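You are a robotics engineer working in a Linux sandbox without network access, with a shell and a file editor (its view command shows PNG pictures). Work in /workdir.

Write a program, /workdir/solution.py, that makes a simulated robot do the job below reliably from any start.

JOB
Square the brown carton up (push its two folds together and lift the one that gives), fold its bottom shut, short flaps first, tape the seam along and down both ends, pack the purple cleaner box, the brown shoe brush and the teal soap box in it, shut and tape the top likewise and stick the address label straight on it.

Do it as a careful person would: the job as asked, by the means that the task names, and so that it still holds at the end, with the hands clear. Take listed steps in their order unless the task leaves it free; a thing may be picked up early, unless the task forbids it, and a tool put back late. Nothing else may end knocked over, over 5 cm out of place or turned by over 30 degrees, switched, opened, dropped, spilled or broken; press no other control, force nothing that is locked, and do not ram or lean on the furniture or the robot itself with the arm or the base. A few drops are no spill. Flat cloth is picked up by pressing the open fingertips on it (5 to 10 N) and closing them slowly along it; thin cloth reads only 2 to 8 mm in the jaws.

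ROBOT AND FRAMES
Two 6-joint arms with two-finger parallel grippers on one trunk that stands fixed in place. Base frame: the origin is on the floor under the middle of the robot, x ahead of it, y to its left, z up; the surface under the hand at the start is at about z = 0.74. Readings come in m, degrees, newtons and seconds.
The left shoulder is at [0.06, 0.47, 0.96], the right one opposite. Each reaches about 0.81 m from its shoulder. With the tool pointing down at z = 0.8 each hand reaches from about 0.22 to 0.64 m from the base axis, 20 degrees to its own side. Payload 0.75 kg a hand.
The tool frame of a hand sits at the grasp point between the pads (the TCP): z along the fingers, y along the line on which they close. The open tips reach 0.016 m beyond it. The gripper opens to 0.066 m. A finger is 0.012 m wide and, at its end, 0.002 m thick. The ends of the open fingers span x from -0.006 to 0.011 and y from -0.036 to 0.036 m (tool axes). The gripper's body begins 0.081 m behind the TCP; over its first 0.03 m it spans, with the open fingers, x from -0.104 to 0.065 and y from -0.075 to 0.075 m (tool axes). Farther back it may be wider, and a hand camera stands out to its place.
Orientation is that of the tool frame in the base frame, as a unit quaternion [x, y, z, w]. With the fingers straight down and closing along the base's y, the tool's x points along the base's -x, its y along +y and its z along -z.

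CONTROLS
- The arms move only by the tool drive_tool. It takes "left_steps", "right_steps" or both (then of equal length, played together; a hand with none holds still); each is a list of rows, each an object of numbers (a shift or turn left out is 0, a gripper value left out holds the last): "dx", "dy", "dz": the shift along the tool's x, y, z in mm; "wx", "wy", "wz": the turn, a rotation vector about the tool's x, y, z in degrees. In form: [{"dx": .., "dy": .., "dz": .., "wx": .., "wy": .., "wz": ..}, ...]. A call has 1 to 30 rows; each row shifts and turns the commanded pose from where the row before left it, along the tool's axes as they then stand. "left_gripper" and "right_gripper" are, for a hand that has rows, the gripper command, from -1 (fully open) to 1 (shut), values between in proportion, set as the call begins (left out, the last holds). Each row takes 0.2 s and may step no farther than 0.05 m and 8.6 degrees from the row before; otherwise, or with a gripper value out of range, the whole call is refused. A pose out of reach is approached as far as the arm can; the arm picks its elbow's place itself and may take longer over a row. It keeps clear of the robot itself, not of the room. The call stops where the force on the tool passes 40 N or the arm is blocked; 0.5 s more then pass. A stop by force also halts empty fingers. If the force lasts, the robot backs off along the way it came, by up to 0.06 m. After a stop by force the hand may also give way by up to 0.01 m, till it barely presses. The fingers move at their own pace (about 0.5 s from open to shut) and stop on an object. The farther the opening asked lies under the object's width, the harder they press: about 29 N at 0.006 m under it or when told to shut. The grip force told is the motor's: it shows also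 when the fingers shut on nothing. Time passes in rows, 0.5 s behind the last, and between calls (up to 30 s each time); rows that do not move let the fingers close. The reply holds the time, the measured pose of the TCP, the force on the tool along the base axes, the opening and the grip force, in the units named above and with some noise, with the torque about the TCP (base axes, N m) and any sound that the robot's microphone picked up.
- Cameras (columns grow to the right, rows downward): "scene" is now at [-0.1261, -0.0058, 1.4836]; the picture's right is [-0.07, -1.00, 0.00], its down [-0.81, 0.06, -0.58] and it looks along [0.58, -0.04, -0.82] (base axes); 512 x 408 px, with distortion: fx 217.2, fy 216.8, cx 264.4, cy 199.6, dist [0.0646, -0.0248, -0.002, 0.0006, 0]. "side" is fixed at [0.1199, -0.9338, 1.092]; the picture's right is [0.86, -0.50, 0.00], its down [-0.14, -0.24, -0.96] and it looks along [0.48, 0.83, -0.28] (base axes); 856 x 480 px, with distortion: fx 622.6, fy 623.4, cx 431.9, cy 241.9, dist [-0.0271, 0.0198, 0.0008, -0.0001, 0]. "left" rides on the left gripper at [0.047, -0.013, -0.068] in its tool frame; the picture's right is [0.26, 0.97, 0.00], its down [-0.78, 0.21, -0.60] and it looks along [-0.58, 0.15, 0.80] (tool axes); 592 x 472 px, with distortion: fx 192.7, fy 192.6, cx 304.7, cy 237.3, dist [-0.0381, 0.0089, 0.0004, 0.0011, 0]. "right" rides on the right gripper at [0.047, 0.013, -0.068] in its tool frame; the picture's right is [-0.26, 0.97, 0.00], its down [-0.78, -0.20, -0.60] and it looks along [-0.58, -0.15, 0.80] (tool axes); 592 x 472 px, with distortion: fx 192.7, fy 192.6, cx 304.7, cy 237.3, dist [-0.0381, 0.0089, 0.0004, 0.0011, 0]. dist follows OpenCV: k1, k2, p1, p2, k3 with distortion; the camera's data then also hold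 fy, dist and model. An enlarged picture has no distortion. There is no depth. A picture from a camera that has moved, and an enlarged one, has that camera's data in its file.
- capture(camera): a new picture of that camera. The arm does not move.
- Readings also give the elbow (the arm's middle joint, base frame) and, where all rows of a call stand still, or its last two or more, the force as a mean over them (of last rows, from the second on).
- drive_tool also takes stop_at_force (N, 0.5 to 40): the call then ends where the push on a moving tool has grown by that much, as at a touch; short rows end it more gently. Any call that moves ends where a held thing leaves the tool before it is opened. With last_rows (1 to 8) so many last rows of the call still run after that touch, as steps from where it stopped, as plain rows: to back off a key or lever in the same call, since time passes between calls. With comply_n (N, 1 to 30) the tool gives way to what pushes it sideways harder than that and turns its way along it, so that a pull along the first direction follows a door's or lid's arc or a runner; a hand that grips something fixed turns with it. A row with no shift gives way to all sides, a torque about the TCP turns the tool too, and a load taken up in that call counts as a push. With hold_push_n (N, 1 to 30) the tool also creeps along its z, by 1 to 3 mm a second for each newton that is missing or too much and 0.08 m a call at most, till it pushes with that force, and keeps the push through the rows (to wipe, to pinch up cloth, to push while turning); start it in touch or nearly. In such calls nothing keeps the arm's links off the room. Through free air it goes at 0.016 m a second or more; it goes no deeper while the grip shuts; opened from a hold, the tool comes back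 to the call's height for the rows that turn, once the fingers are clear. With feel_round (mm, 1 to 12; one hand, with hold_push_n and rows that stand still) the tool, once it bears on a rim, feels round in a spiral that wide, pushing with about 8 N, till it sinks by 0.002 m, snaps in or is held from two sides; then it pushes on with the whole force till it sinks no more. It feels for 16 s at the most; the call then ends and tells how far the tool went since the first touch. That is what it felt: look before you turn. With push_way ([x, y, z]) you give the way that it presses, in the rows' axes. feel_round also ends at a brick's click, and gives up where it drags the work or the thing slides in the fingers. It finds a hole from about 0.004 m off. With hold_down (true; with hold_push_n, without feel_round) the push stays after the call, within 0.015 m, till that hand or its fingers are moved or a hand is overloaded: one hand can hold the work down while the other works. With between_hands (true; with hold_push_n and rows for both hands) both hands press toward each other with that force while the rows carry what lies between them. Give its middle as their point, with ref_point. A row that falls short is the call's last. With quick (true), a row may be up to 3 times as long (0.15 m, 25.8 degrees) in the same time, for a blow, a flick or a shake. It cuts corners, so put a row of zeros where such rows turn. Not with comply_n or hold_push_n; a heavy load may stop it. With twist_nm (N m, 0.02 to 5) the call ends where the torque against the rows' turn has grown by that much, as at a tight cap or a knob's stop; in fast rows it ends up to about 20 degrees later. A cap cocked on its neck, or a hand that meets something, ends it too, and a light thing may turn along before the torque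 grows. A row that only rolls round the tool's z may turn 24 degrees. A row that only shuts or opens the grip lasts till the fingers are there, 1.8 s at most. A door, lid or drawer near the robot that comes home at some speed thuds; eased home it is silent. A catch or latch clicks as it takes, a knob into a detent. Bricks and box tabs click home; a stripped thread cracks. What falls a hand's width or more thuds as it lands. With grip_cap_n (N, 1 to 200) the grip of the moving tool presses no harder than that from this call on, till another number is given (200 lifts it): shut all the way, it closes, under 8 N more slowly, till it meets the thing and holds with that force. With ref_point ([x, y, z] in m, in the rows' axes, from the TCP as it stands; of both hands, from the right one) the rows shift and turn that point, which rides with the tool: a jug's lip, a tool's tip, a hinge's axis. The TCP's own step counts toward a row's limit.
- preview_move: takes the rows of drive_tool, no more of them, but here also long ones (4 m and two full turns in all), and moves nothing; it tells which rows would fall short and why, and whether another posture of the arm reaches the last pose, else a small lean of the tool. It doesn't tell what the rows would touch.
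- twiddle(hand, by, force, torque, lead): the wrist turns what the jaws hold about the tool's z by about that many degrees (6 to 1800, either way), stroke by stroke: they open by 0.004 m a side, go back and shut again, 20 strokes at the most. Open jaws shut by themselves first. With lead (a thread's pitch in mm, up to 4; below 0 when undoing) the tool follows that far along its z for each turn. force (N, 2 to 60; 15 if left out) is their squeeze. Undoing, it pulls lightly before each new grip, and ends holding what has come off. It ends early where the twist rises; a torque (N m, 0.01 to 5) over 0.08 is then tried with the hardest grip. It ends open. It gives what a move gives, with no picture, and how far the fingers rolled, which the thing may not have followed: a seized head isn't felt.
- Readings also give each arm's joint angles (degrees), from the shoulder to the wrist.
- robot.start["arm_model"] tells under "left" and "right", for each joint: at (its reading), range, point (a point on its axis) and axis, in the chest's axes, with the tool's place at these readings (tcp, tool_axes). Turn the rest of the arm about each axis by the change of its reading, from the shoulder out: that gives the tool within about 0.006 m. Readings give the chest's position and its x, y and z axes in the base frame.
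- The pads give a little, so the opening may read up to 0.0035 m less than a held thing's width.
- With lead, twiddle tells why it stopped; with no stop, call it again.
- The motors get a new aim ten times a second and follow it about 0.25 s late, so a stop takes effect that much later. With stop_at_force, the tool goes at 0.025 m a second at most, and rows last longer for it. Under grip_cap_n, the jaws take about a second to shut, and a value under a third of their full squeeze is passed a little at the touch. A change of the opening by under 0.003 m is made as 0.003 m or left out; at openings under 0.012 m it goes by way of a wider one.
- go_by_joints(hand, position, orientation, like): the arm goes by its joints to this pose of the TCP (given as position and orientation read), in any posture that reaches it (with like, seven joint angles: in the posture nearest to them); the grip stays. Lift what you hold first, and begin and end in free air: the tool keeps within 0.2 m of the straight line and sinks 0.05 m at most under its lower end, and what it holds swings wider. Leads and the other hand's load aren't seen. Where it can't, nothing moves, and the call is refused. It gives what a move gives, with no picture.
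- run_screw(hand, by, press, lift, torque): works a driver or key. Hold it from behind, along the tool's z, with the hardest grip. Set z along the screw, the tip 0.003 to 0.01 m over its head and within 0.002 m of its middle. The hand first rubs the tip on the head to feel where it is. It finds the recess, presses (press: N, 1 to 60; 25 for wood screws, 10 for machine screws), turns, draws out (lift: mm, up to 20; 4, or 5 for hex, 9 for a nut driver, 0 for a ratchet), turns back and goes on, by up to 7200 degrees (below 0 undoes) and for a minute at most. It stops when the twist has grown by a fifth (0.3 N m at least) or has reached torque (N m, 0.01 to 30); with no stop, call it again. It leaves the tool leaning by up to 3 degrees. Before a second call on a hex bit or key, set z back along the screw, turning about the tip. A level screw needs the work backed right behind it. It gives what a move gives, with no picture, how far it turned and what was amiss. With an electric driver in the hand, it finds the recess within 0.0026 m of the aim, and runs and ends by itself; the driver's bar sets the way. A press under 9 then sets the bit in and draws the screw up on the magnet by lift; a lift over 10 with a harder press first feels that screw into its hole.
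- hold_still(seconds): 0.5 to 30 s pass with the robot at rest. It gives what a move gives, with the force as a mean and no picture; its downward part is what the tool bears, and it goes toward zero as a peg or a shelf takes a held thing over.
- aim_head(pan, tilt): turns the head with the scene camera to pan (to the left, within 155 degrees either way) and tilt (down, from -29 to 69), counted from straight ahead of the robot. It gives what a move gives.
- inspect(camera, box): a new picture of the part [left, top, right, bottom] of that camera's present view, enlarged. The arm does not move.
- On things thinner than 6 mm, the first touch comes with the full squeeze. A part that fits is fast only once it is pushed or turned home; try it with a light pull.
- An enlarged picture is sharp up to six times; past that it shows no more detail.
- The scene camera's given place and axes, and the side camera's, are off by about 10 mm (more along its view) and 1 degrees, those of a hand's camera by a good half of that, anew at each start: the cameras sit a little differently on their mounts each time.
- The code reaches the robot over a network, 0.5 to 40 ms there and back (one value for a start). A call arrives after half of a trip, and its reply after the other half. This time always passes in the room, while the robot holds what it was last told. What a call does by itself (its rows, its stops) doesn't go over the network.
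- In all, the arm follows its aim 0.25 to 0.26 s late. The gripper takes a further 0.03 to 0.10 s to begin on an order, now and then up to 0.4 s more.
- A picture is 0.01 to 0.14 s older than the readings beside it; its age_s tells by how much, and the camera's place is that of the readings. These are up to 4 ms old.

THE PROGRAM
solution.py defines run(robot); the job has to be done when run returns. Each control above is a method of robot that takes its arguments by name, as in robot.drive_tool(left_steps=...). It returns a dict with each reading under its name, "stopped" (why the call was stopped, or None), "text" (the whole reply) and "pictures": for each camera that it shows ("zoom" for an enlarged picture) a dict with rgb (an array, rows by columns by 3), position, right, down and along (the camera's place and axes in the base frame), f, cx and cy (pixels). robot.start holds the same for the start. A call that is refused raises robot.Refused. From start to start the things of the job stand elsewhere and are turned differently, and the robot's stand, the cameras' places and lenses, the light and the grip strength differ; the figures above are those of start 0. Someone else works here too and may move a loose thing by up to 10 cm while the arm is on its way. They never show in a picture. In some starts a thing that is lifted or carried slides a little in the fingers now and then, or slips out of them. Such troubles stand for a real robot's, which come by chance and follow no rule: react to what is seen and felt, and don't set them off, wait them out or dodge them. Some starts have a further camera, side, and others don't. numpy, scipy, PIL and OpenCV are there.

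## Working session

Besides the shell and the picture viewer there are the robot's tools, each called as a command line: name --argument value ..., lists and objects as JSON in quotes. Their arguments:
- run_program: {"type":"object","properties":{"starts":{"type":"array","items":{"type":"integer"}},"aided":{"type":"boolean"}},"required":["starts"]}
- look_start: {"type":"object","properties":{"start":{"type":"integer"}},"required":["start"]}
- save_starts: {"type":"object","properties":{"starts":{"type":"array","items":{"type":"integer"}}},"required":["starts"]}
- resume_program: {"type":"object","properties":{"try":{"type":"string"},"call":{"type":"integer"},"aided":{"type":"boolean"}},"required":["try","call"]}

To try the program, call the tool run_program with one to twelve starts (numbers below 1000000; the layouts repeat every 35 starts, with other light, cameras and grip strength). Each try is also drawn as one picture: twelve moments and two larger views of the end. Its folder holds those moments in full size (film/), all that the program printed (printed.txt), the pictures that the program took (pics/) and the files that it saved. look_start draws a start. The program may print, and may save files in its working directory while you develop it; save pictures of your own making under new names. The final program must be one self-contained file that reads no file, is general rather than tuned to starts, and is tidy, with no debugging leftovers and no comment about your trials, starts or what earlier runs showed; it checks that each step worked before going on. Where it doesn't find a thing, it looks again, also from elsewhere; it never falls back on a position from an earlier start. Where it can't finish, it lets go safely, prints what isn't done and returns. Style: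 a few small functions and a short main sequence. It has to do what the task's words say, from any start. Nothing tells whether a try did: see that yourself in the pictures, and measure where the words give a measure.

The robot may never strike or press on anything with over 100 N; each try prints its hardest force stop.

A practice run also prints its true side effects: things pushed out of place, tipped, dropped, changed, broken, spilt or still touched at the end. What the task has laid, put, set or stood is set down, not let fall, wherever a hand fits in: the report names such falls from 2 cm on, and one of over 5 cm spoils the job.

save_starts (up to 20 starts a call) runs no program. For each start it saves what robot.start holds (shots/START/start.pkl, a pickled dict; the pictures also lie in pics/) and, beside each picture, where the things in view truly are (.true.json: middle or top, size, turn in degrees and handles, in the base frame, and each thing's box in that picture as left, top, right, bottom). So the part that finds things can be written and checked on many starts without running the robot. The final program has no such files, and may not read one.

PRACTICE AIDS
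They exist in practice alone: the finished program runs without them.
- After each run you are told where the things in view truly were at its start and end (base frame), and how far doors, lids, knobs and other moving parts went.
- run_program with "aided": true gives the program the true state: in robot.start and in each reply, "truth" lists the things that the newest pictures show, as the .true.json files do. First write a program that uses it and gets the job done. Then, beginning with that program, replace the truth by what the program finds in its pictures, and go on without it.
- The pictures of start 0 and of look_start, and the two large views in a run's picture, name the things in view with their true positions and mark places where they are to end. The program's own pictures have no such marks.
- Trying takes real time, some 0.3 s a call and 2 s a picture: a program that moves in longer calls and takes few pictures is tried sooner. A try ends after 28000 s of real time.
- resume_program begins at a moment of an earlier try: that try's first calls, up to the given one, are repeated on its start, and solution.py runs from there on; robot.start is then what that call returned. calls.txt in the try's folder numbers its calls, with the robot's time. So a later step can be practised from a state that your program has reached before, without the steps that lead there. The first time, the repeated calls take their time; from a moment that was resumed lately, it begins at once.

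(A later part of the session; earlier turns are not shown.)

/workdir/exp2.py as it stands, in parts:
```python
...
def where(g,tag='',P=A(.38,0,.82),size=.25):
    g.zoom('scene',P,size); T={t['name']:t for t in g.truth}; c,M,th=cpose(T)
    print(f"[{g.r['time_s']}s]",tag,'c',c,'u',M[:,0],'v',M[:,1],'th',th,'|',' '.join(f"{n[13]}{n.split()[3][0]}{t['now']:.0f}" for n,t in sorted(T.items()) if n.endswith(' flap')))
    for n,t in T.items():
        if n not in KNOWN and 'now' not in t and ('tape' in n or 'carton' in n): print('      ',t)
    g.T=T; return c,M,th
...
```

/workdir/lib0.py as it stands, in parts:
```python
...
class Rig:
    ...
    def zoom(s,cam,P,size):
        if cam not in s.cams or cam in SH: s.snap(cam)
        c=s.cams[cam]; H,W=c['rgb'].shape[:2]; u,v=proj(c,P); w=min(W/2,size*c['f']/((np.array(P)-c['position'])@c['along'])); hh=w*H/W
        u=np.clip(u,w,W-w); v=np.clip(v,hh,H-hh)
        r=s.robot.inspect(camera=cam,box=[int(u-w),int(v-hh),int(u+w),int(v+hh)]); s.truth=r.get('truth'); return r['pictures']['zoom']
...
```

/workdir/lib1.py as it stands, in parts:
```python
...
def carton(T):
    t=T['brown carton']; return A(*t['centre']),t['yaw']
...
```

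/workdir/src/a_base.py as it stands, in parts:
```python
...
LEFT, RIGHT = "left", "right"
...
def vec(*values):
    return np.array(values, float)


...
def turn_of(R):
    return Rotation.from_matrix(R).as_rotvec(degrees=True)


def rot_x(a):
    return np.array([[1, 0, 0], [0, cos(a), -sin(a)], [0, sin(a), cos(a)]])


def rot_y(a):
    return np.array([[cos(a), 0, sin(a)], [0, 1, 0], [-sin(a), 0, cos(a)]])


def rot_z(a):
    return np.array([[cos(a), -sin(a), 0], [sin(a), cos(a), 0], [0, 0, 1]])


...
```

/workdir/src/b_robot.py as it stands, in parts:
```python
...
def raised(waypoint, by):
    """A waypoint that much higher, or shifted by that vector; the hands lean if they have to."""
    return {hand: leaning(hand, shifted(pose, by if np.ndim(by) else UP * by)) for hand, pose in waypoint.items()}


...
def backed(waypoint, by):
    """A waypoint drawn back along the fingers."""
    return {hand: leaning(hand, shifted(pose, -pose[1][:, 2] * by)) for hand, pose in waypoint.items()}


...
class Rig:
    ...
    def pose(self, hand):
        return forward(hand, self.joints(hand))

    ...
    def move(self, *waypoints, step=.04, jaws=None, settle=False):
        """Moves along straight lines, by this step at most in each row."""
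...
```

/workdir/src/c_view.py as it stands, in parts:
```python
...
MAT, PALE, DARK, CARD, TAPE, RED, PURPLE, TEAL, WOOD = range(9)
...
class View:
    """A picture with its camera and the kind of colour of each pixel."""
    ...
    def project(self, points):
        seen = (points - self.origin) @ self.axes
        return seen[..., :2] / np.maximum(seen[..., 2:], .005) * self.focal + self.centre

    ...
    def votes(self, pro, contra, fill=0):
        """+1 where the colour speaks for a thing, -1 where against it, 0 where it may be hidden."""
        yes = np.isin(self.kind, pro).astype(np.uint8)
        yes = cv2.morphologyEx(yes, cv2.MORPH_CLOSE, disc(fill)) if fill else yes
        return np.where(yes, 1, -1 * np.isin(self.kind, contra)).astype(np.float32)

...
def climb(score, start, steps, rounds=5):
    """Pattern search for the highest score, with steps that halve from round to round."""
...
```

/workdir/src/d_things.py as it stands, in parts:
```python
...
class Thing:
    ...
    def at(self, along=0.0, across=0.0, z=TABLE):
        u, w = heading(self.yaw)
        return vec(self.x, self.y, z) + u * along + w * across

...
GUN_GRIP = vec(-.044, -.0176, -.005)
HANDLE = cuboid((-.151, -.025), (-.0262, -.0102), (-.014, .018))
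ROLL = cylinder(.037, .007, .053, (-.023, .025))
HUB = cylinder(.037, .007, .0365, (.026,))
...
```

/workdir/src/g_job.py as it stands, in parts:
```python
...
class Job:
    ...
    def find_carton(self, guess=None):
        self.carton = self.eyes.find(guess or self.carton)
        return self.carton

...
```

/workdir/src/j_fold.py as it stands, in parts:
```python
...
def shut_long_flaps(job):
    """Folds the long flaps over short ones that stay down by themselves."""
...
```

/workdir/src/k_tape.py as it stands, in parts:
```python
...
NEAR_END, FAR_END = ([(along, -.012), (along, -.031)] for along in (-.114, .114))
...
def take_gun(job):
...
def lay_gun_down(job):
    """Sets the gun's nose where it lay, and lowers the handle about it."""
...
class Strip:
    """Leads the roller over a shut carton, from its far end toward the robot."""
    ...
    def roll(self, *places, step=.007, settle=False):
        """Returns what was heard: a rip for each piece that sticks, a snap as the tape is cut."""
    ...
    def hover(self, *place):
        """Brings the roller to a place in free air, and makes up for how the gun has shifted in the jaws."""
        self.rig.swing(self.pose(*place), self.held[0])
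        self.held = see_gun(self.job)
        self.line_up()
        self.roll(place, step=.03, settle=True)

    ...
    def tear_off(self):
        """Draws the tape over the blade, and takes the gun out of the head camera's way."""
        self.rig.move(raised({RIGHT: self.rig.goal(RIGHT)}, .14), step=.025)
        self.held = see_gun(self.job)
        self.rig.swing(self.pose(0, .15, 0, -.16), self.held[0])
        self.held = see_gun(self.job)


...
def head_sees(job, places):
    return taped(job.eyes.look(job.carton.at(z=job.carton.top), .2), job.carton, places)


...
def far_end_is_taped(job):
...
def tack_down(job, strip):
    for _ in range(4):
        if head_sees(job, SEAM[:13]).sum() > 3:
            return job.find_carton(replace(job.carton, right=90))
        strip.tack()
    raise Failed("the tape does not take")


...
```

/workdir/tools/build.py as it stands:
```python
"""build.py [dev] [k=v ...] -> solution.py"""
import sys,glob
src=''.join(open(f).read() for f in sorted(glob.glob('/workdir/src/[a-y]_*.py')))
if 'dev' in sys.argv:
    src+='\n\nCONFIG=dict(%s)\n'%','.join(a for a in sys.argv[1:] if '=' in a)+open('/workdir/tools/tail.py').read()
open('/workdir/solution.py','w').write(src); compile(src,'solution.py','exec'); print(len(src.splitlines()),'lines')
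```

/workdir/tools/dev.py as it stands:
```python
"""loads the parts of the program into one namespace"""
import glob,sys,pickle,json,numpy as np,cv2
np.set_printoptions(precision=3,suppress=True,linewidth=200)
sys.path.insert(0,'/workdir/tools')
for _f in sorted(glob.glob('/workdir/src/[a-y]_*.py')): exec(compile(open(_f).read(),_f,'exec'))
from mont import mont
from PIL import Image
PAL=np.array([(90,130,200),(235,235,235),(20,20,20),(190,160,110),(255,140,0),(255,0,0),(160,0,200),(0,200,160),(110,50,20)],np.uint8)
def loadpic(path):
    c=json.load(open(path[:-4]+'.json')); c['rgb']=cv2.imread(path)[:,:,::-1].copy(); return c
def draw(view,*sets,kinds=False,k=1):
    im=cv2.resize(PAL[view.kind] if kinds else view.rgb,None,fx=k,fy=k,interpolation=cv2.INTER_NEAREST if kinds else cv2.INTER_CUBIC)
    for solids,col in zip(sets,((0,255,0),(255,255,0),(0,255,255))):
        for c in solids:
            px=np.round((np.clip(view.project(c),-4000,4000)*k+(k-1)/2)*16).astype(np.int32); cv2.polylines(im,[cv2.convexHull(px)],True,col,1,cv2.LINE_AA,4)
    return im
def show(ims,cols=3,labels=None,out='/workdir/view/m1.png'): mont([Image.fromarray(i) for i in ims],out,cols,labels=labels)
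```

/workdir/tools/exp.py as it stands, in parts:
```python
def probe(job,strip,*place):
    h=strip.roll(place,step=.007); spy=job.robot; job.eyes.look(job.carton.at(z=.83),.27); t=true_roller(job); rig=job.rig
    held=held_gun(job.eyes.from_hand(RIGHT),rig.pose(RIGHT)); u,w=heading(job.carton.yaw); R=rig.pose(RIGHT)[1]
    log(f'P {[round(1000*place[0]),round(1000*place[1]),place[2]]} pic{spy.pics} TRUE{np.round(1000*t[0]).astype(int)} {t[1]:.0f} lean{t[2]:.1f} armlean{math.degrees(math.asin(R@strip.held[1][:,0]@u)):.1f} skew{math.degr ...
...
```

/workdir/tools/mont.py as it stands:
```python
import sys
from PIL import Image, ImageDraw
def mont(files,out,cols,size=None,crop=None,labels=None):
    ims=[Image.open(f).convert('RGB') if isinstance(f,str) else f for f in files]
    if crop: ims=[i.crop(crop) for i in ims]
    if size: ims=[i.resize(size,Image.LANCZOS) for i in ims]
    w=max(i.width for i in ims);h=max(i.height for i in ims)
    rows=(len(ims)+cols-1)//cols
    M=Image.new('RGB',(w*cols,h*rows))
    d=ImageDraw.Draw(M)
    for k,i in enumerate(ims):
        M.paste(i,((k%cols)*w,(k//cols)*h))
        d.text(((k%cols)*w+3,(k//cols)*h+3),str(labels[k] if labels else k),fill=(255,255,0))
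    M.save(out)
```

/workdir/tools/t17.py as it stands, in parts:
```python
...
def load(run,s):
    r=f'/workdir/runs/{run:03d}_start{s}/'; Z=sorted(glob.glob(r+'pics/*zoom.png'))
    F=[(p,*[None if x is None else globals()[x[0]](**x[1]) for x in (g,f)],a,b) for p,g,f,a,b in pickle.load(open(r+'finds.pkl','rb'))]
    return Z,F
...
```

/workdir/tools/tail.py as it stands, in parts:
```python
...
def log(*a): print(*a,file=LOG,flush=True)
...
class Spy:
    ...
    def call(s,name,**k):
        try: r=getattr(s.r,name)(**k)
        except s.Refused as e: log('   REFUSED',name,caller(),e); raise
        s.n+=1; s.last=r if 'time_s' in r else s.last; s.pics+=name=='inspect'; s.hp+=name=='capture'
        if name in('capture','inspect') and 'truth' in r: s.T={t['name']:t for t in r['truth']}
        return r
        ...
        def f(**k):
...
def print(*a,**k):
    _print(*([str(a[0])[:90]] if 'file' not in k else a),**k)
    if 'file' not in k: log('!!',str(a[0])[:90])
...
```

resume_program --try "086_start20" --call 170 --aided true

```text
start 20: the program ran to its end; ended at 423 s after 171 calls; force stops 0; side effects: none; picture: runs/087_start20/film.png
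truly, at the start (base frame, m): purple cleaner box middle [0.33, -0.074, 0.761], turned 64.0 degrees; brown carton inside top [0.462, -0.174, 0.818], turned -96.0 degrees; brown shoe brush middle [0.341, 0.095, 0.756], turned -93.0 degrees; teal soap box middle [0.453, 0.012, 0.754], turned 104.0 degrees; address label middle [0.554, 0.046, 0.815], turned -73.0 degrees; brown carton left bottom flap middle [0.426, -0.135, 0.748], turned to 0.0 degrees (shut 90.0, open 0.0); brown carton front bottom flap middle [0.418, -0.169, 0.742], turned to 0.0 degrees (shut 90.0, open 0.0); label feeder middle [0.59, 0.057, 0.777], turned -73.0 degrees; brown carton back bottom flap middle [0.402, -0.318, 0.751], turned to 0.0 degrees (shut 90.0, open 0.0); brown carton left wall middle [0.505, -0.144, 0.748], turned to 2.0 degrees (shut 90.0, open 0.0); brown carton back wall middle [0.485, -0.327, 0.751], turned to 178.0 degrees (shut 90.0, open 0.0); brown carton left top flap middle [0.585, -0.152, 0.748], turned to 0.0 degrees (shut 90.0, open 0.0); brown carton front top flap middle [0.585, -0.188, 0.742], turned to 0.0 degrees (shut 90.0, open 0.0); brown carton back top flap middle [0.568, -0.337, 0.751], turned to 0.0 degrees (shut 90.0, open 0.0); folded teal t-shirt middle [0.428, 0.413, 0.771], turned -89.0 degrees; folded teal t-shirt middle [0.431, 0.417, 0.75], turned -91.0 degrees
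truly, at the end (base frame, m): brown carton middle [0.324, -0.153, 0.861], turned -19.0 degrees; purple cleaner box middle [0.401, 0.593, 0.761], turned -180.0 degrees; brown carton inside top [0.349, -0.08, 0.901], turned -19.0 degrees; brown shoe brush middle [0.485, 0.266, 0.756], turned 2.0 degrees; teal soap box middle [0.561, 0.597, 0.754], turned 91.0 degrees; address label middle [0.554, 0.046, 0.815], turned -73.0 degrees; brown carton back bottom flap middle [0.363, -0.044, 0.906], turned to 91.0 degrees (shut 90.0, open 0.0); brown carton back wall middle [0.375, -0.008, 0.861], turned to 90.6 degrees (shut 90.0, open 0.0); brown carton right bottom flap middle [0.42, -0.104, 0.895], turned to 102.3 degrees (shut 90.0, open 0.0); brown carton left bottom flap middle [0.28, -0.057, 0.897], turned to 99.5 degrees (shut 90.0, open 0.0); brown carton right wall middle [0.456, -0.117, 0.861], turned to 89.4 degrees (shut 90.0, open 0.0); brown carton front bottom flap middle [0.337, -0.117, 0.907], turned to 90.2 degrees (shut 90.0, open 0.0); brown carton left wall middle [0.244, -0.044, 0.861], turned to 89.4 degrees (shut 90.0, open 0.0); brown carton back top flap middle [0.375, -0.009, 0.778], turned to 1.4 degrees (shut 90.0, open 0.0); brown carton right top flap middle [0.456, -0.117, 0.782], turned to -0.0 degrees (shut 90.0, open 0.0); brown carton left top flap middle [0.244, -0.044, 0.782], turned to -0.0 degrees (shut 90.0, open 0.0)
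truly, parts that move: brown carton left bottom flap turns from 90 (shut) to 0 (open) degrees: 0 at the start, -4.1 to 158.8 on the way, 99.5 at the end; brown carton front bottom flap turns from 90 (shut) to 0 (open) degrees: 0 at the start, -1.5 to 90.9 on the way, 90.2 at the end; brown carton back bottom flap turns from 90 (shut) to 0 (open) degrees: 0 at the start, -1.5 to 91.4 on the way, 91 at the end; brown carton left wall turns from 90 (shut) to 0 (open) degrees: 2 at the start, 2 to 135 on the way, 89.4 at the end; brown carton back wall turns from 90 (shut) to 0 (open) degrees: 178 at the start, 45 to 178 on the way, 90.6 at the end; brown carton left top flap turns from 90 (shut) to 0 (open) degrees: 0 at the start, 0 to 0 on the way, -0 at the end; brown carton front top flap turns from 90 (shut) to 0 (open) degrees: 0 at the start, -3 to 3.1 on the way, -1.2 at the end; brown carton back top flap turns from 90 (shut) to 0 (open) degrees: 0 at the start, -0.4 to 3.8 on the way, 1.4 at the end
```

```bash
cd /workdir/tools; grep "^P \|bare\|Error" ../runs/087_start20/log.txt | sed -E 's/ +/ /g; s/\[ /[/g; s/uz.*//'; python t32.py 87 far; cp ../view/m1.png ../view/m2.png; python t32.py 87 near
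```

```text
 bare pic4 tack .............
 bare pic7 tack ....#########
P [135, -40, -8] pic10 TRUE[133 4 -43] 1 lean-8.9 armlean-8.2 skew1 sag48 w22.0 F-17 T-0.25 [] c[0.35 -0.083 0.861] yaw-19.0 
P [129, -40, -8] pic11 TRUE[127 6 -45] 0 lean-9.4 armlean-8.3 skew1 sag49 w22.0 F22 T0.14 [] c[0.35 -0.083 0.861] yaw-19.0 
P [123, -40, -8] pic12 TRUE[125 8 -46] 1 lean-8.5 armlean-8.0 skew0 sag49 w21.7 F21 T0.10 [] c[0.35 -0.083 0.861] yaw-19.0 
P [117, -40, -8] pic13 TRUE[126 4 -46] 1 lean-7.0 armlean-7.7 skew-0 sag49 w21.7 F22 T-0.01 [] c[0.35 -0.083 0.861] yaw-19.0 
P [111, -40, -8] pic14 TRUE[127 5 -47] 1 lean-5.2 armlean-7.3 skew-1 sag49 w22.0 F21 T-0.15 [] c[0.35 -0.083 0.861] yaw-19.0 
P [105, -40, -8] pic15 TRUE[125 2 -49] 1 lean-4.5 armlean-6.7 skew-3 sag49 w22.0 F23 T-0.24 [] c[0.35 -0.083 0.861] yaw-19.0 
P [99, -40, -8] pic16 TRUE[126 2 -50] 1 lean-2.6 armlean-6.4 skew-4 sag48 w22.4 F21 T-0.25 [] c[0.35 -0.083 0.861] yaw-19.0 
P [93, -40, -8] pic17 TRUE[125 1 -52] 1 lean-1.2 armlean-6.4 skew-6 sag50 w22.7 F21 T-0.27 [] c[0.35 -0.083 0.861] yaw-18.9 
P [87, -40, -8] pic18 TRUE[125 1 -52] 1 lean0.7 armlean-6.3 skew-9 sag51 w23.4 F20 T-0.35 [] c[0.35 -0.083 0.861] yaw-18.9 
P [87, -34, -8] pic19 TRUE[125 -1 -49] 0 lean0.9 armlean-6.2 skew-9 sag51 w23.4 F5 T-0.84 [] c[0.35 -0.083 0.861] yaw-18.9 
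P [87, -28, -8] pic20 TRUE[127 -1 -43] 0 lean1.5 armlean-6.3 skew-10 sag52 w23.4 F3 T-0.71 [] c[0.35 -0.083 0.861] yaw-18.9 
P [87, -22, -8] pic21 TRUE[127 -1 -37] 0 lean1.5 armlean-6.2 skew-9 sag52 w23.4 F3 T-0.71 [] c[0.35 -0.083 0.861] yaw-18.9 
P [87, -16, -8] pic22 TRUE[127 2 -31] 1 lean1.9 armlean-6.2 skew-10 sag52 w23.4 F-10 T-0.73 ['rip'] c[0.35 -0.083 0.861] yaw-18.9 
P [87, -10, -8] pic23 TRUE[126 1 -24] 1 lean1.3 armlean-6.3 skew-10 sag52 w23.4 F-12 T-0.73 [] c[0.35 -0.083 0.861] yaw-18.9 
P [87, -4, -8] pic24 TRUE[126 1 -19] 1 lean1.3 armlean-6.2 skew-10 sag52 w23.4 F-11 T-0.74 [] c[0.35 -0.083 0.861] yaw-18.9 
P [87, 2, -8] pic25 TRUE[126 1 -12] 1 lean1.3 armlean-6.4 skew-10 sag52 w23.4 F-13 T-0.66 [] c[0.35 -0.083 0.861] yaw-18.9 
P [87, 8, -8] pic26 TRUE[127 -1 -6] 0 lean1.5 armlean-6.4 skew-10 sag52 w23.4 F-12 T-0.68 [] c[0.35 -0.083 0.861] yaw-18.9 
P [87, 14, -8] pic27 TRUE[125 0 1] 0 lean1.5 armlean-6.7 skew-10 sag52 w23.4 F-12 T-0.64 [] c[0.35 -0.083 0.861] yaw-18.9 
P [-134, -7, 70] pic29 TRUE[-127 2 -6] 2 lean69.1 armlean69.9 skew1 sag47 w21.7 F-2 T0.54 [] c[0.35 -0.083 0.861] yaw-18.8 
P [-128, -7, 70] pic30 TRUE[-127 4 -11] 2 lean67.8 armlean69.5 skew3 sag46 w22.0 F-13 T0.39 [] c[0.35 -0.083 0.861] yaw-18.8 
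P [-122, -7, 70] pic31 TRUE[-125 -5 -18] -1 lean66.0 armlean69.3 skew5 sag44 w22.4 F-15 T0.40 [] c[0.35 -0.083 0.861] yaw-18.8 
P [-116, -7, 70] pic32 TRUE[-126 -9 -27] -2 lean62.8 armlean69.2 skew8 sag45 w23.1 F-15 T0.51 [] c[0.35 -0.083 0.861] yaw-18.8 
P [-110, -7, 70] pic33 TRUE[-126 -12 -30] -2 lean61.7 armlean68.7 skew9 sag41 w23.4 F-17 T0.68 ['rip'] c[0.35 -0.083 0.861] yaw-18.8 
P [-104, -7, 70] pic34 TRUE[-128 -17 -37] -4 lean58.8 armlean68.5 skew11 sag41 w24.5 F-16 T0.75 [] c[0.35 -0.083 0.861] yaw-18.8 
P [-98, -7, 70] pic35 TRUE[-131 -26 -44] -6 lean55.8 armlean68.2 skew13 sag39 w25.5 F-15 T0.97 ['rip'] c[0.35 -0.083 0.861] yaw-18.8 
P [-98, -13, 70] pic36 TRUE[-131 -28 -50] -7 lean55.5 armlean68.6 skew14 sag39 w25.9 F-8 T0.88 [] c[0.35 -0.083 0.861] yaw-18.8 
P [-98, -19, 70] pic37 TRUE[-131 -28 -55] -7 lean55.5 armlean68.7 skew14 sag39 w25.9 F-8 T0.76 [] c[0.35 -0.083 0.861] yaw-18.8 
P [-98, -25, 70] pic38 TRUE[-131 -31 -61] -8 lean55.5 armlean68.7 skew14 sag37 w25.9 F-8 T0.79 [] c[0.35 -0.083 0.861] yaw-18.8 
P [-98, -31, 70] pic39 TRUE[-131 -31 -67] -8 lean55.5 armlean68.8 skew14 sag39 w25.9 F-7 T0.78 [] c[0.35 -0.083 0.861] yaw-18.8 
P [-98, -37, 70] pic40 TRUE[-131 -31 -73] -8 lean55.5 armlean68.8 skew14 sag39 w25.9 F-8 T0.72 [] c[0.35 -0.083 0.861] yaw-18.8 
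 bare pic42 near .#
 bare piccap41 far .#
1
1
```

```bash
cd /workdir/tools
cat >> exp.py <<'E'
def begin(job):
    shut_long_flaps(job); take_gun(job); job.find_carton(); strip=Strip(job); tack_down(job,strip); return strip
def finish(job,strip):
    strip.tear_off(); job.find_carton(); head_sees(job,NEAR_END)
    lay_gun_down(job); lifted=raised({LEFT:job.rig.pose(LEFT)},.02); job.rig.move(lifted,raised(backed(lifted,.07),.02),step=.02); far_end_is_taped(job)
def e_a(job):
    strip=begin(job)
    strip.hover(.15,.06,0); strip.roll((.147,-.04,-4),step=.035,settle=True)
    for p in ((.09,-.04,-8),(.083,-.02,-10),(.076,0,-12),(.069,.02,-14),(.069,.035,-14)): probe(job,strip,*p)
    job.find_carton()
    strip.hover(-.11,.04,68); strip.roll((-.142,.02,68),(-.14,-.018,68,.004),step=.01)
    for p in ((-.128,-.018,76,.006),(-.106,-.018,80,.006),(-.103,-.002,80,.006),(-.1,.014,80,.006),(-.097,.03,80,.006),(-.097,.045,80,.006),(-.1,.06,76,.006)): probe(job,strip,*p)
    finish(job,strip)
E
python build.py dev src=86 'exp="e_a"'; cat > pr.sh <<'E'
grep "^P \|bare\|Error\|stopped\|reach\|!!\|body" /workdir/runs/$(printf %03d $1)_start*/log.txt | grep -v " tack " | sed -E 's/ +/ /g; s/\[ /[/g; s/uz.*//; s/pic[0-9]* //' | cut -c1-170; python t32.py $1 far >/dev/null; cp ../view/m1.png ../view/m2.png; python t32.py $1 near >/dev/null
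python - <<'F'
import cv2,numpy as np
for n,f in(('far','m2'),('near','m1')):
    im=cv2.imread(f'/workdir/view/{f}.png').astype(float)+1; r=np.log(im[...,2]/im[...,0])
    print(n,''.join('#' if r[y-6:y+6,70:90].mean()-r[y-6:y+6,14:24].mean()>.2 else '.' for y in(44,82,122)))
F
E
```

```text
2096 lines
```

resume_program --try "086_start20" --call 170 --aided true

```text
start 20: the program ran to its end; ended at 406 s after 119 calls; force stops 0; side effects: none; picture: runs/088_start20/film.png
truly, at the start (base frame, m): purple cleaner box middle [0.33, -0.074, 0.761], turned 64.0 degrees; brown carton inside top [0.462, -0.174, 0.818], turned -96.0 degrees; brown shoe brush middle [0.341, 0.095, 0.756], turned -93.0 degrees; teal soap box middle [0.453, 0.012, 0.754], turned 104.0 degrees; address label middle [0.554, 0.046, 0.815], turned -73.0 degrees; brown carton left bottom flap middle [0.426, -0.135, 0.748], turned to 0.0 degrees (shut 90.0, open 0.0); brown carton front bottom flap middle [0.418, -0.169, 0.742], turned to 0.0 degrees (shut 90.0, open 0.0); label feeder middle [0.59, 0.057, 0.777], turned -73.0 degrees; brown carton back bottom flap middle [0.402, -0.318, 0.751], turned to 0.0 degrees (shut 90.0, open 0.0); brown carton left wall middle [0.505, -0.144, 0.748], turned to 2.0 degrees (shut 90.0, open 0.0); brown carton back wall middle [0.485, -0.327, 0.751], turned to 178.0 degrees (shut 90.0, open 0.0); brown carton left top flap middle [0.585, -0.152, 0.748], turned to 0.0 degrees (shut 90.0, open 0.0); brown carton front top flap middle [0.585, -0.188, 0.742], turned to 0.0 degrees (shut 90.0, open 0.0); brown carton back top flap middle [0.568, -0.337, 0.751], turned to 0.0 degrees (shut 90.0, open 0.0); folded teal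 t-shirt middle [0.428, 0.413, 0.771], turned -89.0 degrees; folded teal t-shirt middle [0.431, 0.417, 0.75], turned -91.0 degrees
truly, at the end (base frame, m): brown carton middle [0.324, -0.153, 0.861], turned -19.0 degrees; purple cleaner box middle [0.401, 0.593, 0.761], turned -180.0 degrees; brown carton inside top [0.349, -0.08, 0.901], turned -19.0 degrees; brown shoe brush middle [0.485, 0.266, 0.756], turned 2.0 degrees; teal soap box middle [0.561, 0.597, 0.754], turned 91.0 degrees; address label middle [0.554, 0.046, 0.815], turned -73.0 degrees; brown carton back bottom flap middle [0.364, -0.044, 0.906], turned to 91.0 degrees (shut 90.0, open 0.0); brown carton back wall middle [0.376, -0.008, 0.861], turned to 90.9 degrees (shut 90.0, open 0.0); brown carton right bottom flap middle [0.421, -0.104, 0.895], turned to 102.6 degrees (shut 90.0, open 0.0); brown carton left bottom flap middle [0.28, -0.057, 0.898], turned to 98.2 degrees (shut 90.0, open 0.0); brown carton right wall middle [0.456, -0.116, 0.861], turned to 89.1 degrees (shut 90.0, open 0.0); brown carton front bottom flap middle [0.337, -0.117, 0.907], turned to 90.1 degrees (shut 90.0, open 0.0); brown carton left wall middle [0.244, -0.044, 0.861], turned to 89.1 degrees (shut 90.0, open 0.0); brown carton back top flap middle [0.376, -0.009, 0.778], turned to 1.5 degrees (shut 90.0, open 0.0); brown carton right top flap middle [0.456, -0.117, 0.782], turned to -0.0 degrees (shut 90.0, open 0.0); brown carton left top flap middle [0.244, -0.044, 0.782], turned to -0.0 degrees (shut 90.0, open 0.0)
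truly, parts that move: brown carton left bottom flap turns from 90 (shut) to 0 (open) degrees: 0 at the start, 0 to 99 on the way, 98.2 at the end; brown carton front bottom flap turns from 90 (shut) to 0 (open) degrees: 0 at the start, -0.6 to 90.7 on the way, 90.1 at the end; brown carton back bottom flap turns from 90 (shut) to 0 (open) degrees: 0 at the start, -0.4 to 91 on the way, 91 at the end; brown carton left wall turns from 90 (shut) to 0 (open) degrees: 2 at the start, 2 to 89.9 on the way, 89.1 at the end; brown carton back wall turns from 90 (shut) to 0 (open) degrees: 178 at the start, 90.1 to 178 on the way, 90.9 at the end; brown carton left top flap turns from 90 (shut) to 0 (open) degrees: 0 at the start, 0 to 0 on the way, -0 at the end; brown carton front top flap turns from 90 (shut) to 0 (open) degrees: 0 at the start, -1.1 to 1.3 on the way, -1.1 at the end; brown carton back top flap turns from 90 (shut) to 0 (open) degrees: 0 at the start, -0.9 to 3.6 on the way, 1.5 at the end
```

```bash
cd /workdir/tools; bash pr.sh 87 | tail -2; bash pr.sh 88
```

```text
far .#.
near .##
P [90, -40, -8] TRUE[126 3 -47] 2 lean0.4 armlean-5.9 skew-9 sag49 w23.1 F22 T-0.74 ['rip'] c[0.35 -0.083 0.861] yaw-18.6 
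P [83, -20, -10] TRUE[126 -3 -30] 0 lean0.2 armlean-7.5 skew-10 sag49 w23.4 F-10 T-0.95 ['rip'] c[0.35 -0.083 0.861] yaw-18.6 
P [76, 0, -12] TRUE[127 -6 -13] -1 lean0.5 armlean-9.2 skew-12 sag49 w24.5 F-12 T-1.21 [] c[0.35 -0.083 0.861] yaw-18.6 
P [69, 20, -14] TRUE[65 0 21] 1 lean-16.0 armlean-14.4 skew-1 sag50 w22.0 F-16 T-0.21 [] c[0.35 -0.082 0.861] yaw-18.8 
P [69, 35, -14] TRUE[67 0 35] 1 lean-15.4 armlean-14.0 skew-1 sag50 w21.7 F-16 T-0.09 [] c[0.35 -0.082 0.861] yaw-18.8 
P [-128, -18, 76] TRUE[-129 6 -12] 3 lean75.5 armlean76.3 skew5 sag46 w22.0 F2 T0.62 [] c[0.351 -0.082 0.861] yaw-18.8 
P [-106, -18, 80] TRUE[-131 -36 -30] -9 lean72.2 armlean79.0 skew9 sag33 w23.1 F-9 T0.91 ['rip'] c[0.351 -0.082 0.861] yaw-18.7 
P [-103, -2, 80] TRUE[-131 -40 -25] -10 lean69.2 armlean78.7 skew12 sag30 w24.5 F-15 T0.74 [] c[0.351 -0.082 0.861] yaw-18.7 
P [-100, 14, 80] TRUE[-133 -47 -18] -12 lean66.4 armlean78.9 skew14 sag30 w25.5 F-9 T0.74 [] c[0.351 -0.082 0.861] yaw-18.7 
P [-97, 30, 80] TRUE[-124 -51 5] -13 lean66.9 armlean79.9 skew14 sag28 w25.2 F-1 T0.49 [] c[0.351 -0.082 0.861] yaw-18.7 
P [-97, 45, 80] TRUE[-122 -53 21] -14 lean66.8 armlean80.2 skew13 sag26 w24.8 F-0 T0.33 [] c[0.351 -0.082 0.861] yaw-18.7 
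P [-100, 60, 76] TRUE[-125 -55 39] -14 lean63.2 armlean76.2 skew13 sag27 w24.8 F-1 T0.13 [] c[0.351 -0.082 0.861] yaw-18.7 
 bare near .#
 bare piccap23 far .#
far .##
near .#.
```

```bash
cd /workdir/runs; python - <<'E'
import glob,re
for d in sorted(glob.glob('08[56]_start*')):
    out=[];fl={};step=0
    for l in open(d+'/log.txt'):
        if l.startswith('== '): step=int(l.split()[1])
        if ' find ' in l and 'carton' in l: fl=dict((a,int(b)) for a,b in re.findall(r'\b([lrfb][bt]|th)(-?\d+)',l.split('|')[-1]))
        m=re.search(r'bare pic\S+ (near|far) (\S+)',l)
        if m:
            k=('l' if m[1]=='near' else 'r') if step==6 else ('r' if m[1]=='near' else 'l'); k+='b' if step==6 else 't'
            s=f"{m[1][0]}{'B' if step==6 else 'T'}{fl.get(k)}{m[2]}"
            if not out or out[-1]!=s: out.append(s)
    print(d[:3],d.split('start')[1],*out)
E
```

```text
085 0 nB96## fB101## nT90## fT90##
085 1 nB96## fB96## nT90## fT90##
085 11 nB97## fB103## nT90## fT90##
085 13 nB97#. nB97## fB101## nT90.. nT90.# fT90## nT90## fT90##
085 14 nB97.. fB101## nB97## fB100## nT90## fT90##
085 16 nB97## fB101## nT90.. nT90## fT90##
085 17 nB96## fB98.. nB96## fB98.# nB96## fB98.# nB96## fB98.#
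085 18 nB96## fB96## nT90## fT90##
085 2 nB95## fB96## nT90## fT90##
085 4 nB96.. nB96## fB96## nT90## fT90##
085 6
085 8 nB104## fB105## nT90## fT90##
086 19 nB96## fB103## nT90## fT90##
086 20 nB102## fB107.. nB101## fB106.. nB99## fB102.. nB98##
086 21 nB104## fB108## nT90## fT90##
086 22 nB103.. nB104.# nB104## fB110## nT90## fT90##
086 23 nB96## fB96## nT90## fT90##
086 24 nB96.. nB96.# fB100## nB96.# fB100## nB96## fB100## nT90## fT90.# nT90## fT90##
086 25 nB96## fB96## nT90## fT90##
086 26 nB98.. nB98.# nB98## fB102## nT90## fT90##
086 27 nB96## fB97## nT90## fT90##
086 28 nB98## fB99## nT90## fT90##
086 29 nB95.. nB95.# nB95## fB96## nT90## fT90##
086 30 nB96## fB96## nT90## fT90##
```

```bash
cd /workdir/tools; grep "^P " ../runs/088_start20/log.txt | awk '{print $5}' | tr '\n' ' '; python - <<'E'
from dev import *
import re
num=lambda f:int(f.split('/')[-1].split('_')[0])
Z=sorted(glob.glob('/workdir/runs/088_start20/pics/*zoom.png'),key=num)
p=[int(x) for x in re.findall(r'^P .*? pic(\d+)',open('/workdir/runs/088_start20/log.txt').read(),re.M)]
ims=[cv2.resize(cv2.imread(Z[i])[0:280,150:450,::-1],None,fx=1.4,fy=1.4,interpolation=cv2.INTER_CUBIC) for i in (p[0]-1,p[0],p[2])]+[cv2.resize(cv2.imread(Z[i])[128:408,100:400,::-1],None,fx=1.4,fy=1.4,interpolation=cv2.INTER_CUBIC) for i in (p[5],p[6],p[8])]
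show(ims,3)
E
```

```text
pic10 pic11 pic12 pic13 pic14 pic17 pic18 pic19 pic20 pic21 pic22 pic23 
```

View /workdir/view/m1.png

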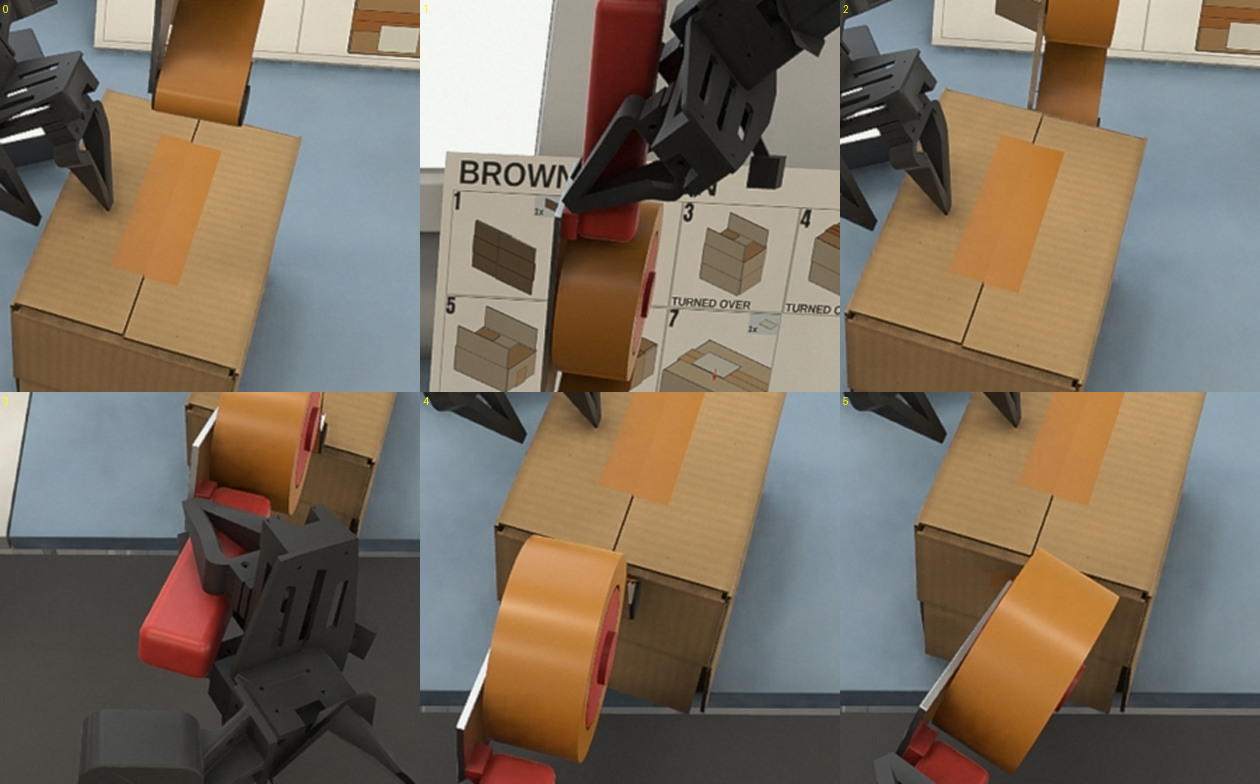

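```bash
cd /workdir/tools; cat > t33.py <<'E'
"""t33.py RUNDIR idx-list : 3-DOF rotation fit of the held gun"""
from dev import *
num=lambda f:int(f.split('/')[-1].split('_')[0])
d=sys.argv[1]; R_=sorted(glob.glob(d+'/pics/*right.png'),key=num); S=pickle.load(open(sys.argv[3]+'/states.pkl','rb'))
mount=S[1]['eyes'][1][RIGHT]; white=S[0]['eyes'][2]['white']
def git(sag,skew,roll,*shift):
    axes=rot_y(-sag)@rot_x(180)@rot_z(-skew)@rot_x(roll); return vec(*shift)-axes@GUN_GRIP,axes
ims=[];first=None
for i in eval(sys.argv[2]):
    view=View(loadpic(R_[i]),white); view.origin,view.axes=mount
    reddish=(view.hue[...,0]>.2)&(view.hue.sum(2)>.17)&(view.light>.06); red=np.where(reddish,1,-1).astype(np.float32); whole=np.maximum(red,view.votes((TAPE,),(MAT,PALE)))
    def parts(v,*s): p,R=git(*v); return [x@R.T+p for x in s]
    def score(v): return view.score(red,parts(v,HANDLE,HUB))+.3*view.score(whole,parts(v,ROLL))
    rough=sorted(itertools.product(range(-15,66,5),(-10,-3,3,11),(-12,0,12),(-.01,.005,.02),(0,),(.006,)),key=score)
    b=max((climb(score,s,(2,2,3,.003,.001,.002)) for s in rough[-4:]),key=score); R=git(*b)[1]
    if first is None: first=R
    print(i,R_[i].split('/')[-1],np.round(b[:3]),np.round(1000*b[3:]),'turn in tool axes',np.round(turn_of(R@first.T)),int(score(b)))
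    ims.append(cv2.resize(draw(view,parts(b,HANDLE,HUB,ROLL)),None,fx=.55,fy=.55,interpolation=cv2.INTER_AREA))
show(ims,4)
E
ls ../runs/088_start20/pics/*right.png | wc -l; python t33.py ../runs/088_start20 "range(4,20)" ../runs/086_start20
```

```text
23
4 249_right.png [37.  3. -9.] [13.  0.  9.] turn in tool axes [0. 0. 0.] 36353
5 259_right.png [49. -9. -3.] [15.  1.  2.] turn in tool axes [ 13. -13.  -5.] 40324
6 262_right.png [ 45. -10.  -6.] [14. -1.  2.] turn in tool axes [11. -8. -8.] 45283
7 265_right.png [ 42. -11.  -9.] [14. -2.  4.] turn in tool axes [  9.  -5. -11.] 47331
8 268_right.png [42.  1. -9.] [16. -1.  6.] turn in tool axes [ 1. -5. -2.] 37528
9 272_right.png [42.  1. -9.] [16. -1.  6.] turn in tool axes [ 1. -5. -1.] 37777
10 275_right.png [43.  5. -4.] [18. -3. 12.] turn in tool axes [ 3. -6.  5.] 29306
11 282_right.png [40.  6. -7.] [18. -2. 13.] turn in tool axes [-1. -3.  4.] 29515
12 285_right.png [32.  9. 25.] [21. -1.  0.] turn in tool axes [24.  8. 24.] 29693
13 288_right.png [32. 12. 30.] [21. -0.  8.] turn in tool axes [27. 10. 29.] 29992
14 291_right.png [30. 14. 32.] [22.  0.  6.] turn in tool axes [28. 13. 31.] 29688
15 295_right.png [29. 14. 27.] [20.  0.  4.] turn in tool axes [24. 12. 28.] 29234
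16 298_right.png [27. 13. 24.] [20.  0. -1.] turn in tool axes [23. 14. 26.] 29108
17 301_right.png [29. 13. 27.] [20.  0.  1.] turn in tool axes [25. 13. 28.] 29716
18 303_right.png [30. 14. 28.] [20.  0.  2.] turn in tool axes [25. 12. 29.] 29938
19 305_right.png [36.  6. -4.] [19.  2.  2.] turn in tool axes [3. 1. 5.] 33768
```

View /workdir/view/m1.png

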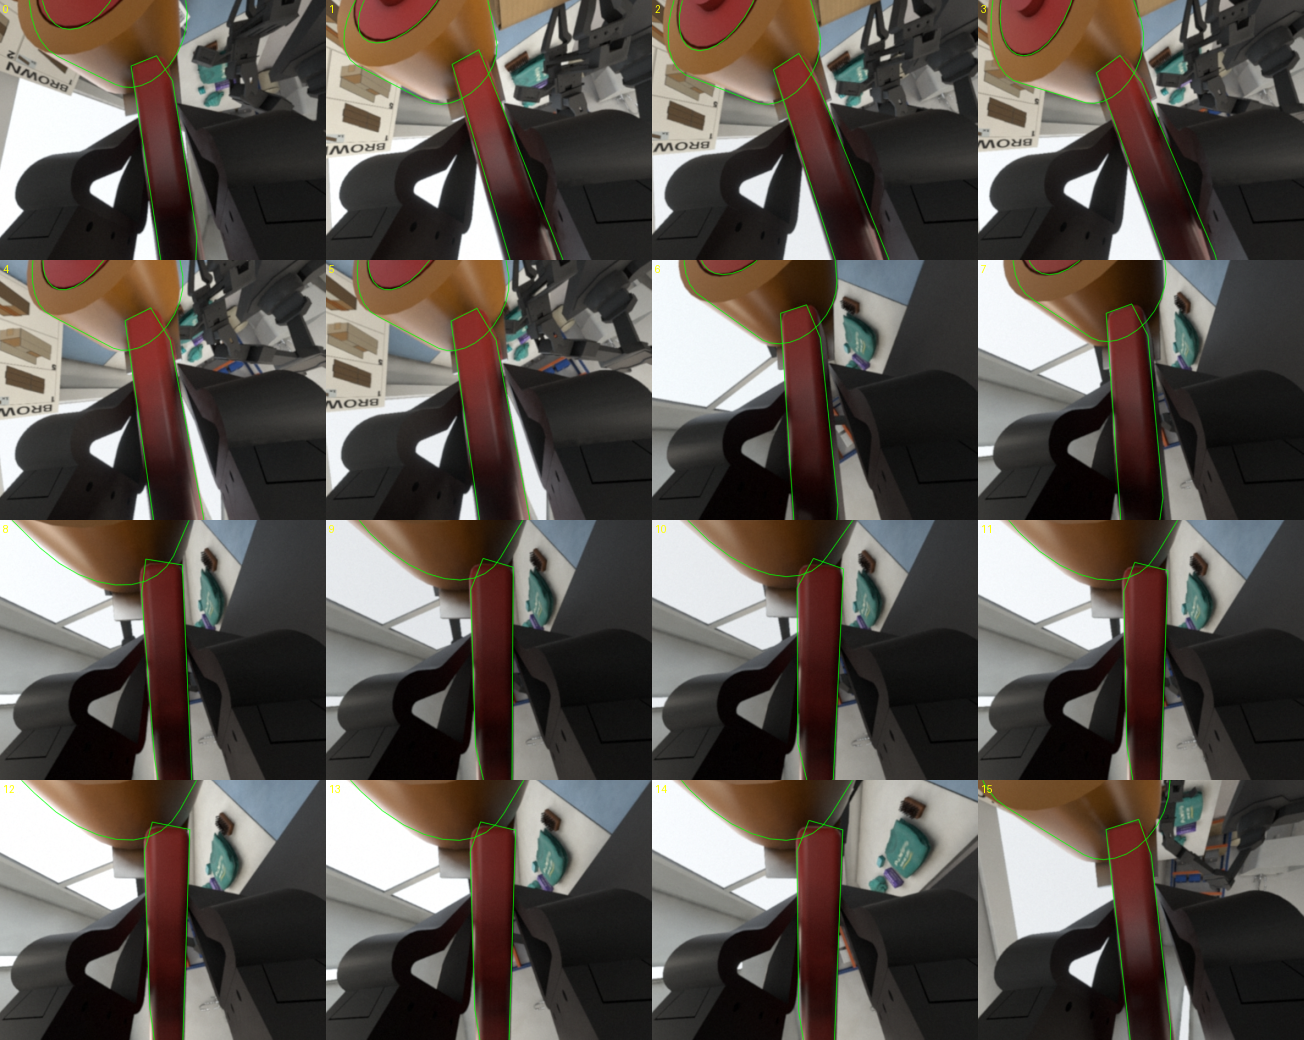

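```bash
cd /workdir/tools; cat >> exp.py <<'E'
def side(job,along):
    spy=job.robot; v=View(spy.start['pictures']['side']) if 'side' in spy.start.get('pictures',{}) else None
    v=v or View(spy.call('capture',camera='side')['pictures']['side']); c=v.project(job.carton.at(along,0,job.carton.top+.01))
    spy.call('inspect',camera='side',box=np.r_[c-(71,60),c+(71,60)].astype(int).tolist())
def e_b(job):
    strip=begin(job)
    strip.hover(.15,.06,0); strip.roll((.147,-.006,-4),step=.035,settle=True)
    for p in ((.12,-.006,-4),(.105,-.006,-6),(.09,-.004,-8),(.09,-.016,-8),(.09,-.028,-8),(.09,-.042,-8),(.1,-.03,-8),(.1,-.01,-8),(.14,-.008,-4)): probe(job,strip,*p); side(job,.125)
    for z in(-.008,-.027,-.046): log('P peck',z,strip.roll((.14,z,-4),step=.02),strip.roll((.1,z,-6),(.14,z,-4),step=.03))
    strip.roll((.14,.04,0),step=.03); job.find_carton()
    finish(job,strip)
E
python build.py dev src=86 'exp="e_b"'
```

```text
2096 lines
```

resume_program --try "086_start20" --call 170 --aided true

```text
start 20: the program ran to its end; ended at 393 s after 125 calls; force stops 0; side effects: none; picture: runs/089_start20/film.png
truly, at the start (base frame, m): purple cleaner box middle [0.33, -0.074, 0.761], turned 64.0 degrees; brown carton inside top [0.462, -0.174, 0.818], turned -96.0 degrees; brown shoe brush middle [0.341, 0.095, 0.756], turned -93.0 degrees; teal soap box middle [0.453, 0.012, 0.754], turned 104.0 degrees; address label middle [0.554, 0.046, 0.815], turned -73.0 degrees; brown carton left bottom flap middle [0.426, -0.135, 0.748], turned to 0.0 degrees (shut 90.0, open 0.0); brown carton front bottom flap middle [0.418, -0.169, 0.742], turned to 0.0 degrees (shut 90.0, open 0.0); label feeder middle [0.59, 0.057, 0.777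], turned -73.0 degrees; brown carton back bottom flap middle [0.402, -0.318, 0.751], turned to 0.0 degrees (shut 90.0, open 0.0); brown carton left wall middle [0.505, -0.144, 0.748], turned to 2.0 degrees (shut 90.0, open 0.0); brown carton back wall middle [0.485, -0.327, 0.751], turned to 178.0 degrees (shut 90.0, open 0.0); brown carton left top flap middle [0.585, -0.152, 0.748], turned to 0.0 degrees (shut 90.0, open 0.0); brown carton front top flap middle [0.585, -0.188, 0.742], turned to 0.0 degrees (shut 90.0, open 0.0); brown carton back top flap middle [0.568, -0.337, 0.751], turned to 0.0 degrees (shut 90.0, open 0.0); folded teal t-shirt middle [0.428, 0.413, 0.771], turned -89.0 degrees; folded teal t-shirt middle [0.431, 0.417, 0.75], turned -91.0 degrees
truly, at the end (base frame, m): brown carton middle [0.32, -0.152, 0.861], turned -21.0 degrees; purple cleaner box middle [0.401, 0.593, 0.761], turned -180.0 degrees; brown carton inside top [0.347, -0.081, 0.901], turned -21.0 degrees; brown shoe brush middle [0.485, 0.266, 0.756], turned 2.0 degrees; teal soap box middle [0.561, 0.597, 0.754], turned 91.0 degrees; address label middle [0.554, 0.046, 0.815], turned -73.0 degrees; brown carton back bottom flap middle [0.361, -0.045, 0.906], turned to 91.1 degrees (shut 90.0, open 0.0); brown carton back wall middle [0.375, -0.009, 0.861], turned to 90.4 degrees (shut 90.0, open 0.0); brown carton right bottom flap middle [0.417, -0.107, 0.894], turned to 103.3 degrees (shut 90.0, open 0.0); brown carton left bottom flap middle [0.278, -0.055, 0.896], turned to 101.1 degrees (shut 90.0, open 0.0); brown carton right wall middle [0.452, -0.12, 0.861], turned to 89.6 degrees (shut 90.0, open 0.0); brown carton front bottom flap middle [0.333, -0.117,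 0.907], turned to 89.8 degrees (shut 90.0, open 0.0); brown carton left wall middle [0.243, -0.041, 0.861], turned to 89.6 degrees (shut 90.0, open 0.0); brown carton back top flap middle [0.375, -0.01, 0.778], turned to 1.2 degrees (shut 90.0, open 0.0); brown carton right top flap middle [0.452, -0.12, 0.782], turned to -0.0 degrees (shut 90.0, open 0.0); brown carton left top flap middle [0.243, -0.041, 0.782], turned to -0.0 degrees (shut 90.0, open 0.0)
truly, parts that move: brown carton left bottom flap turns from 90 (shut) to 0 (open) degrees: 0 at the start, 0 to 101.8 on the way, 101.1 at the end; brown carton front bottom flap turns from 90 (shut) to 0 (open) degrees: 0 at the start, -0.6 to 90.7 on the way, 89.8 at the end; brown carton back bottom flap turns from 90 (shut) to 0 (open) degrees: 0 at the start, -0.4 to 91.2 on the way, 91.1 at the end; brown carton left wall turns from 90 (shut) to 0 (open) degrees: 2 at the start, 2 to 89.9 on the way, 89.6 at the end; brown carton back wall turns from 90 (shut) to 0 (open) degrees: 178 at the start, 90.1 to 178 on the way, 90.4 at the end; brown carton left top flap turns from 90 (shut) to 0 (open) degrees: 0 at the start, 0 to 0 on the way, -0 at the end; brown carton front top flap turns from 90 (shut) to 0 (open) degrees: 0 at the start, -1.2 to 1.3 on the way, -1.2 at the end; brown carton back top flap turns from 90 (shut) to 0 (open) degrees: 0 at the start, -0.5 to 4.4 on the way, 1.2 at the end
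```

```bash
cd /workdir/tools; bash pr.sh 89; python - <<'E'
from dev import *
num=lambda f:int(f.split('/')[-1].split('_')[0])
Z=[f for f in sorted(glob.glob('/workdir/runs/089_start20/pics/*zoom.png'),key=num) if json.load(open(f[:-4]+'.json'))['position'][1]<-.5]
show([cv2.resize(cv2.imread(f)[...,::-1],None,fx=.6,fy=.6,interpolation=cv2.INTER_AREA) for f in Z[:6]],3)
E
```

```text
P [120, -6, -4] TRUE[124 2 -6] -0 lean-4.1 armlean-3.8 skew2 sag45 w22.0 F20 T0.22 [] c[0.349 -0.083 0.861] yaw-18.9 
P [105, -6, -6] TRUE[126 1 -9] -0 lean-1.6 armlean-5.0 skew-3 sag47 w22.0 F20 T-0.68 [] c[0.349 -0.083 0.861] yaw-18.9 
P [90, -4, -8] TRUE[125 0 -11] -0 lean0.3 armlean-6.4 skew-7 sag48 w22.7 F20 T-0.76 [] c[0.349 -0.083 0.861] yaw-18.9 
P [90, -16, -8] TRUE[126 3 -22] 1 lean0.7 armlean-6.5 skew-9 sag52 w22.7 F20 T-0.37 [] c[0.349 -0.083 0.861] yaw-18.9 
P [90, -28, -8] TRUE[126 2 -33] 0 lean0.8 armlean-6.4 skew-9 sag51 w22.7 F20 T-0.42 [] c[0.349 -0.083 0.861] yaw-18.9 
P [90, -42, -8] TRUE[126 3 -46] 1 lean0.7 armlean-6.4 skew-9 sag51 w22.7 F6 T-0.33 [] c[0.349 -0.083 0.861] yaw-19.0 
P [100, -30, -8] TRUE[125 2 -36] 0 lean-0.9 armlean-8.0 skew-6 sag48 w22.7 F-15 T-0.18 [] c[0.349 -0.083 0.861] yaw-19.0 
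P [100, -10, -8] TRUE[125 1 -16] -0 lean-1.5 armlean-7.8 skew-6 sag46 w22.7 F-15 T-0.16 [] c[0.349 -0.083 0.861] yaw-19.0 
P [140, -8, -4] TRUE[150 2 -10] -0 lean-1.6 armlean-4.0 skew-2 sag48 w22.0 F-17 T0.01 [] c[0.349 -0.083 0.861] yaw-19.0 
P peck -0.008 [] []
P peck -0.027 [] []
P peck -0.046 [] []
 bare near ..
 bare piccap28 far ..
far ...
near ...Traceback (most recent call last):
  File "<stdin>", line 4, in <module>
  File "/workdir/tools/dev.py", line 17, in show
    def show(ims,cols=3,labels=None,out='/workdir/view/m1.png'): mont([Image.fromarray(i) for i in ims],out,cols,labels=labels)
                                                                 ~~~~^^^^^^^^^^^^^^^^^^^^^^^^^^^^^^^^^^^^^^^^^^^^^^^^^^^^^^^^^^
  File "/workdir/tools/mont.py", line 7, in mont
    w=max(i.width for i in ims);h=max(i.height for i in ims)
ValueError: max() iterable argument is empty
```

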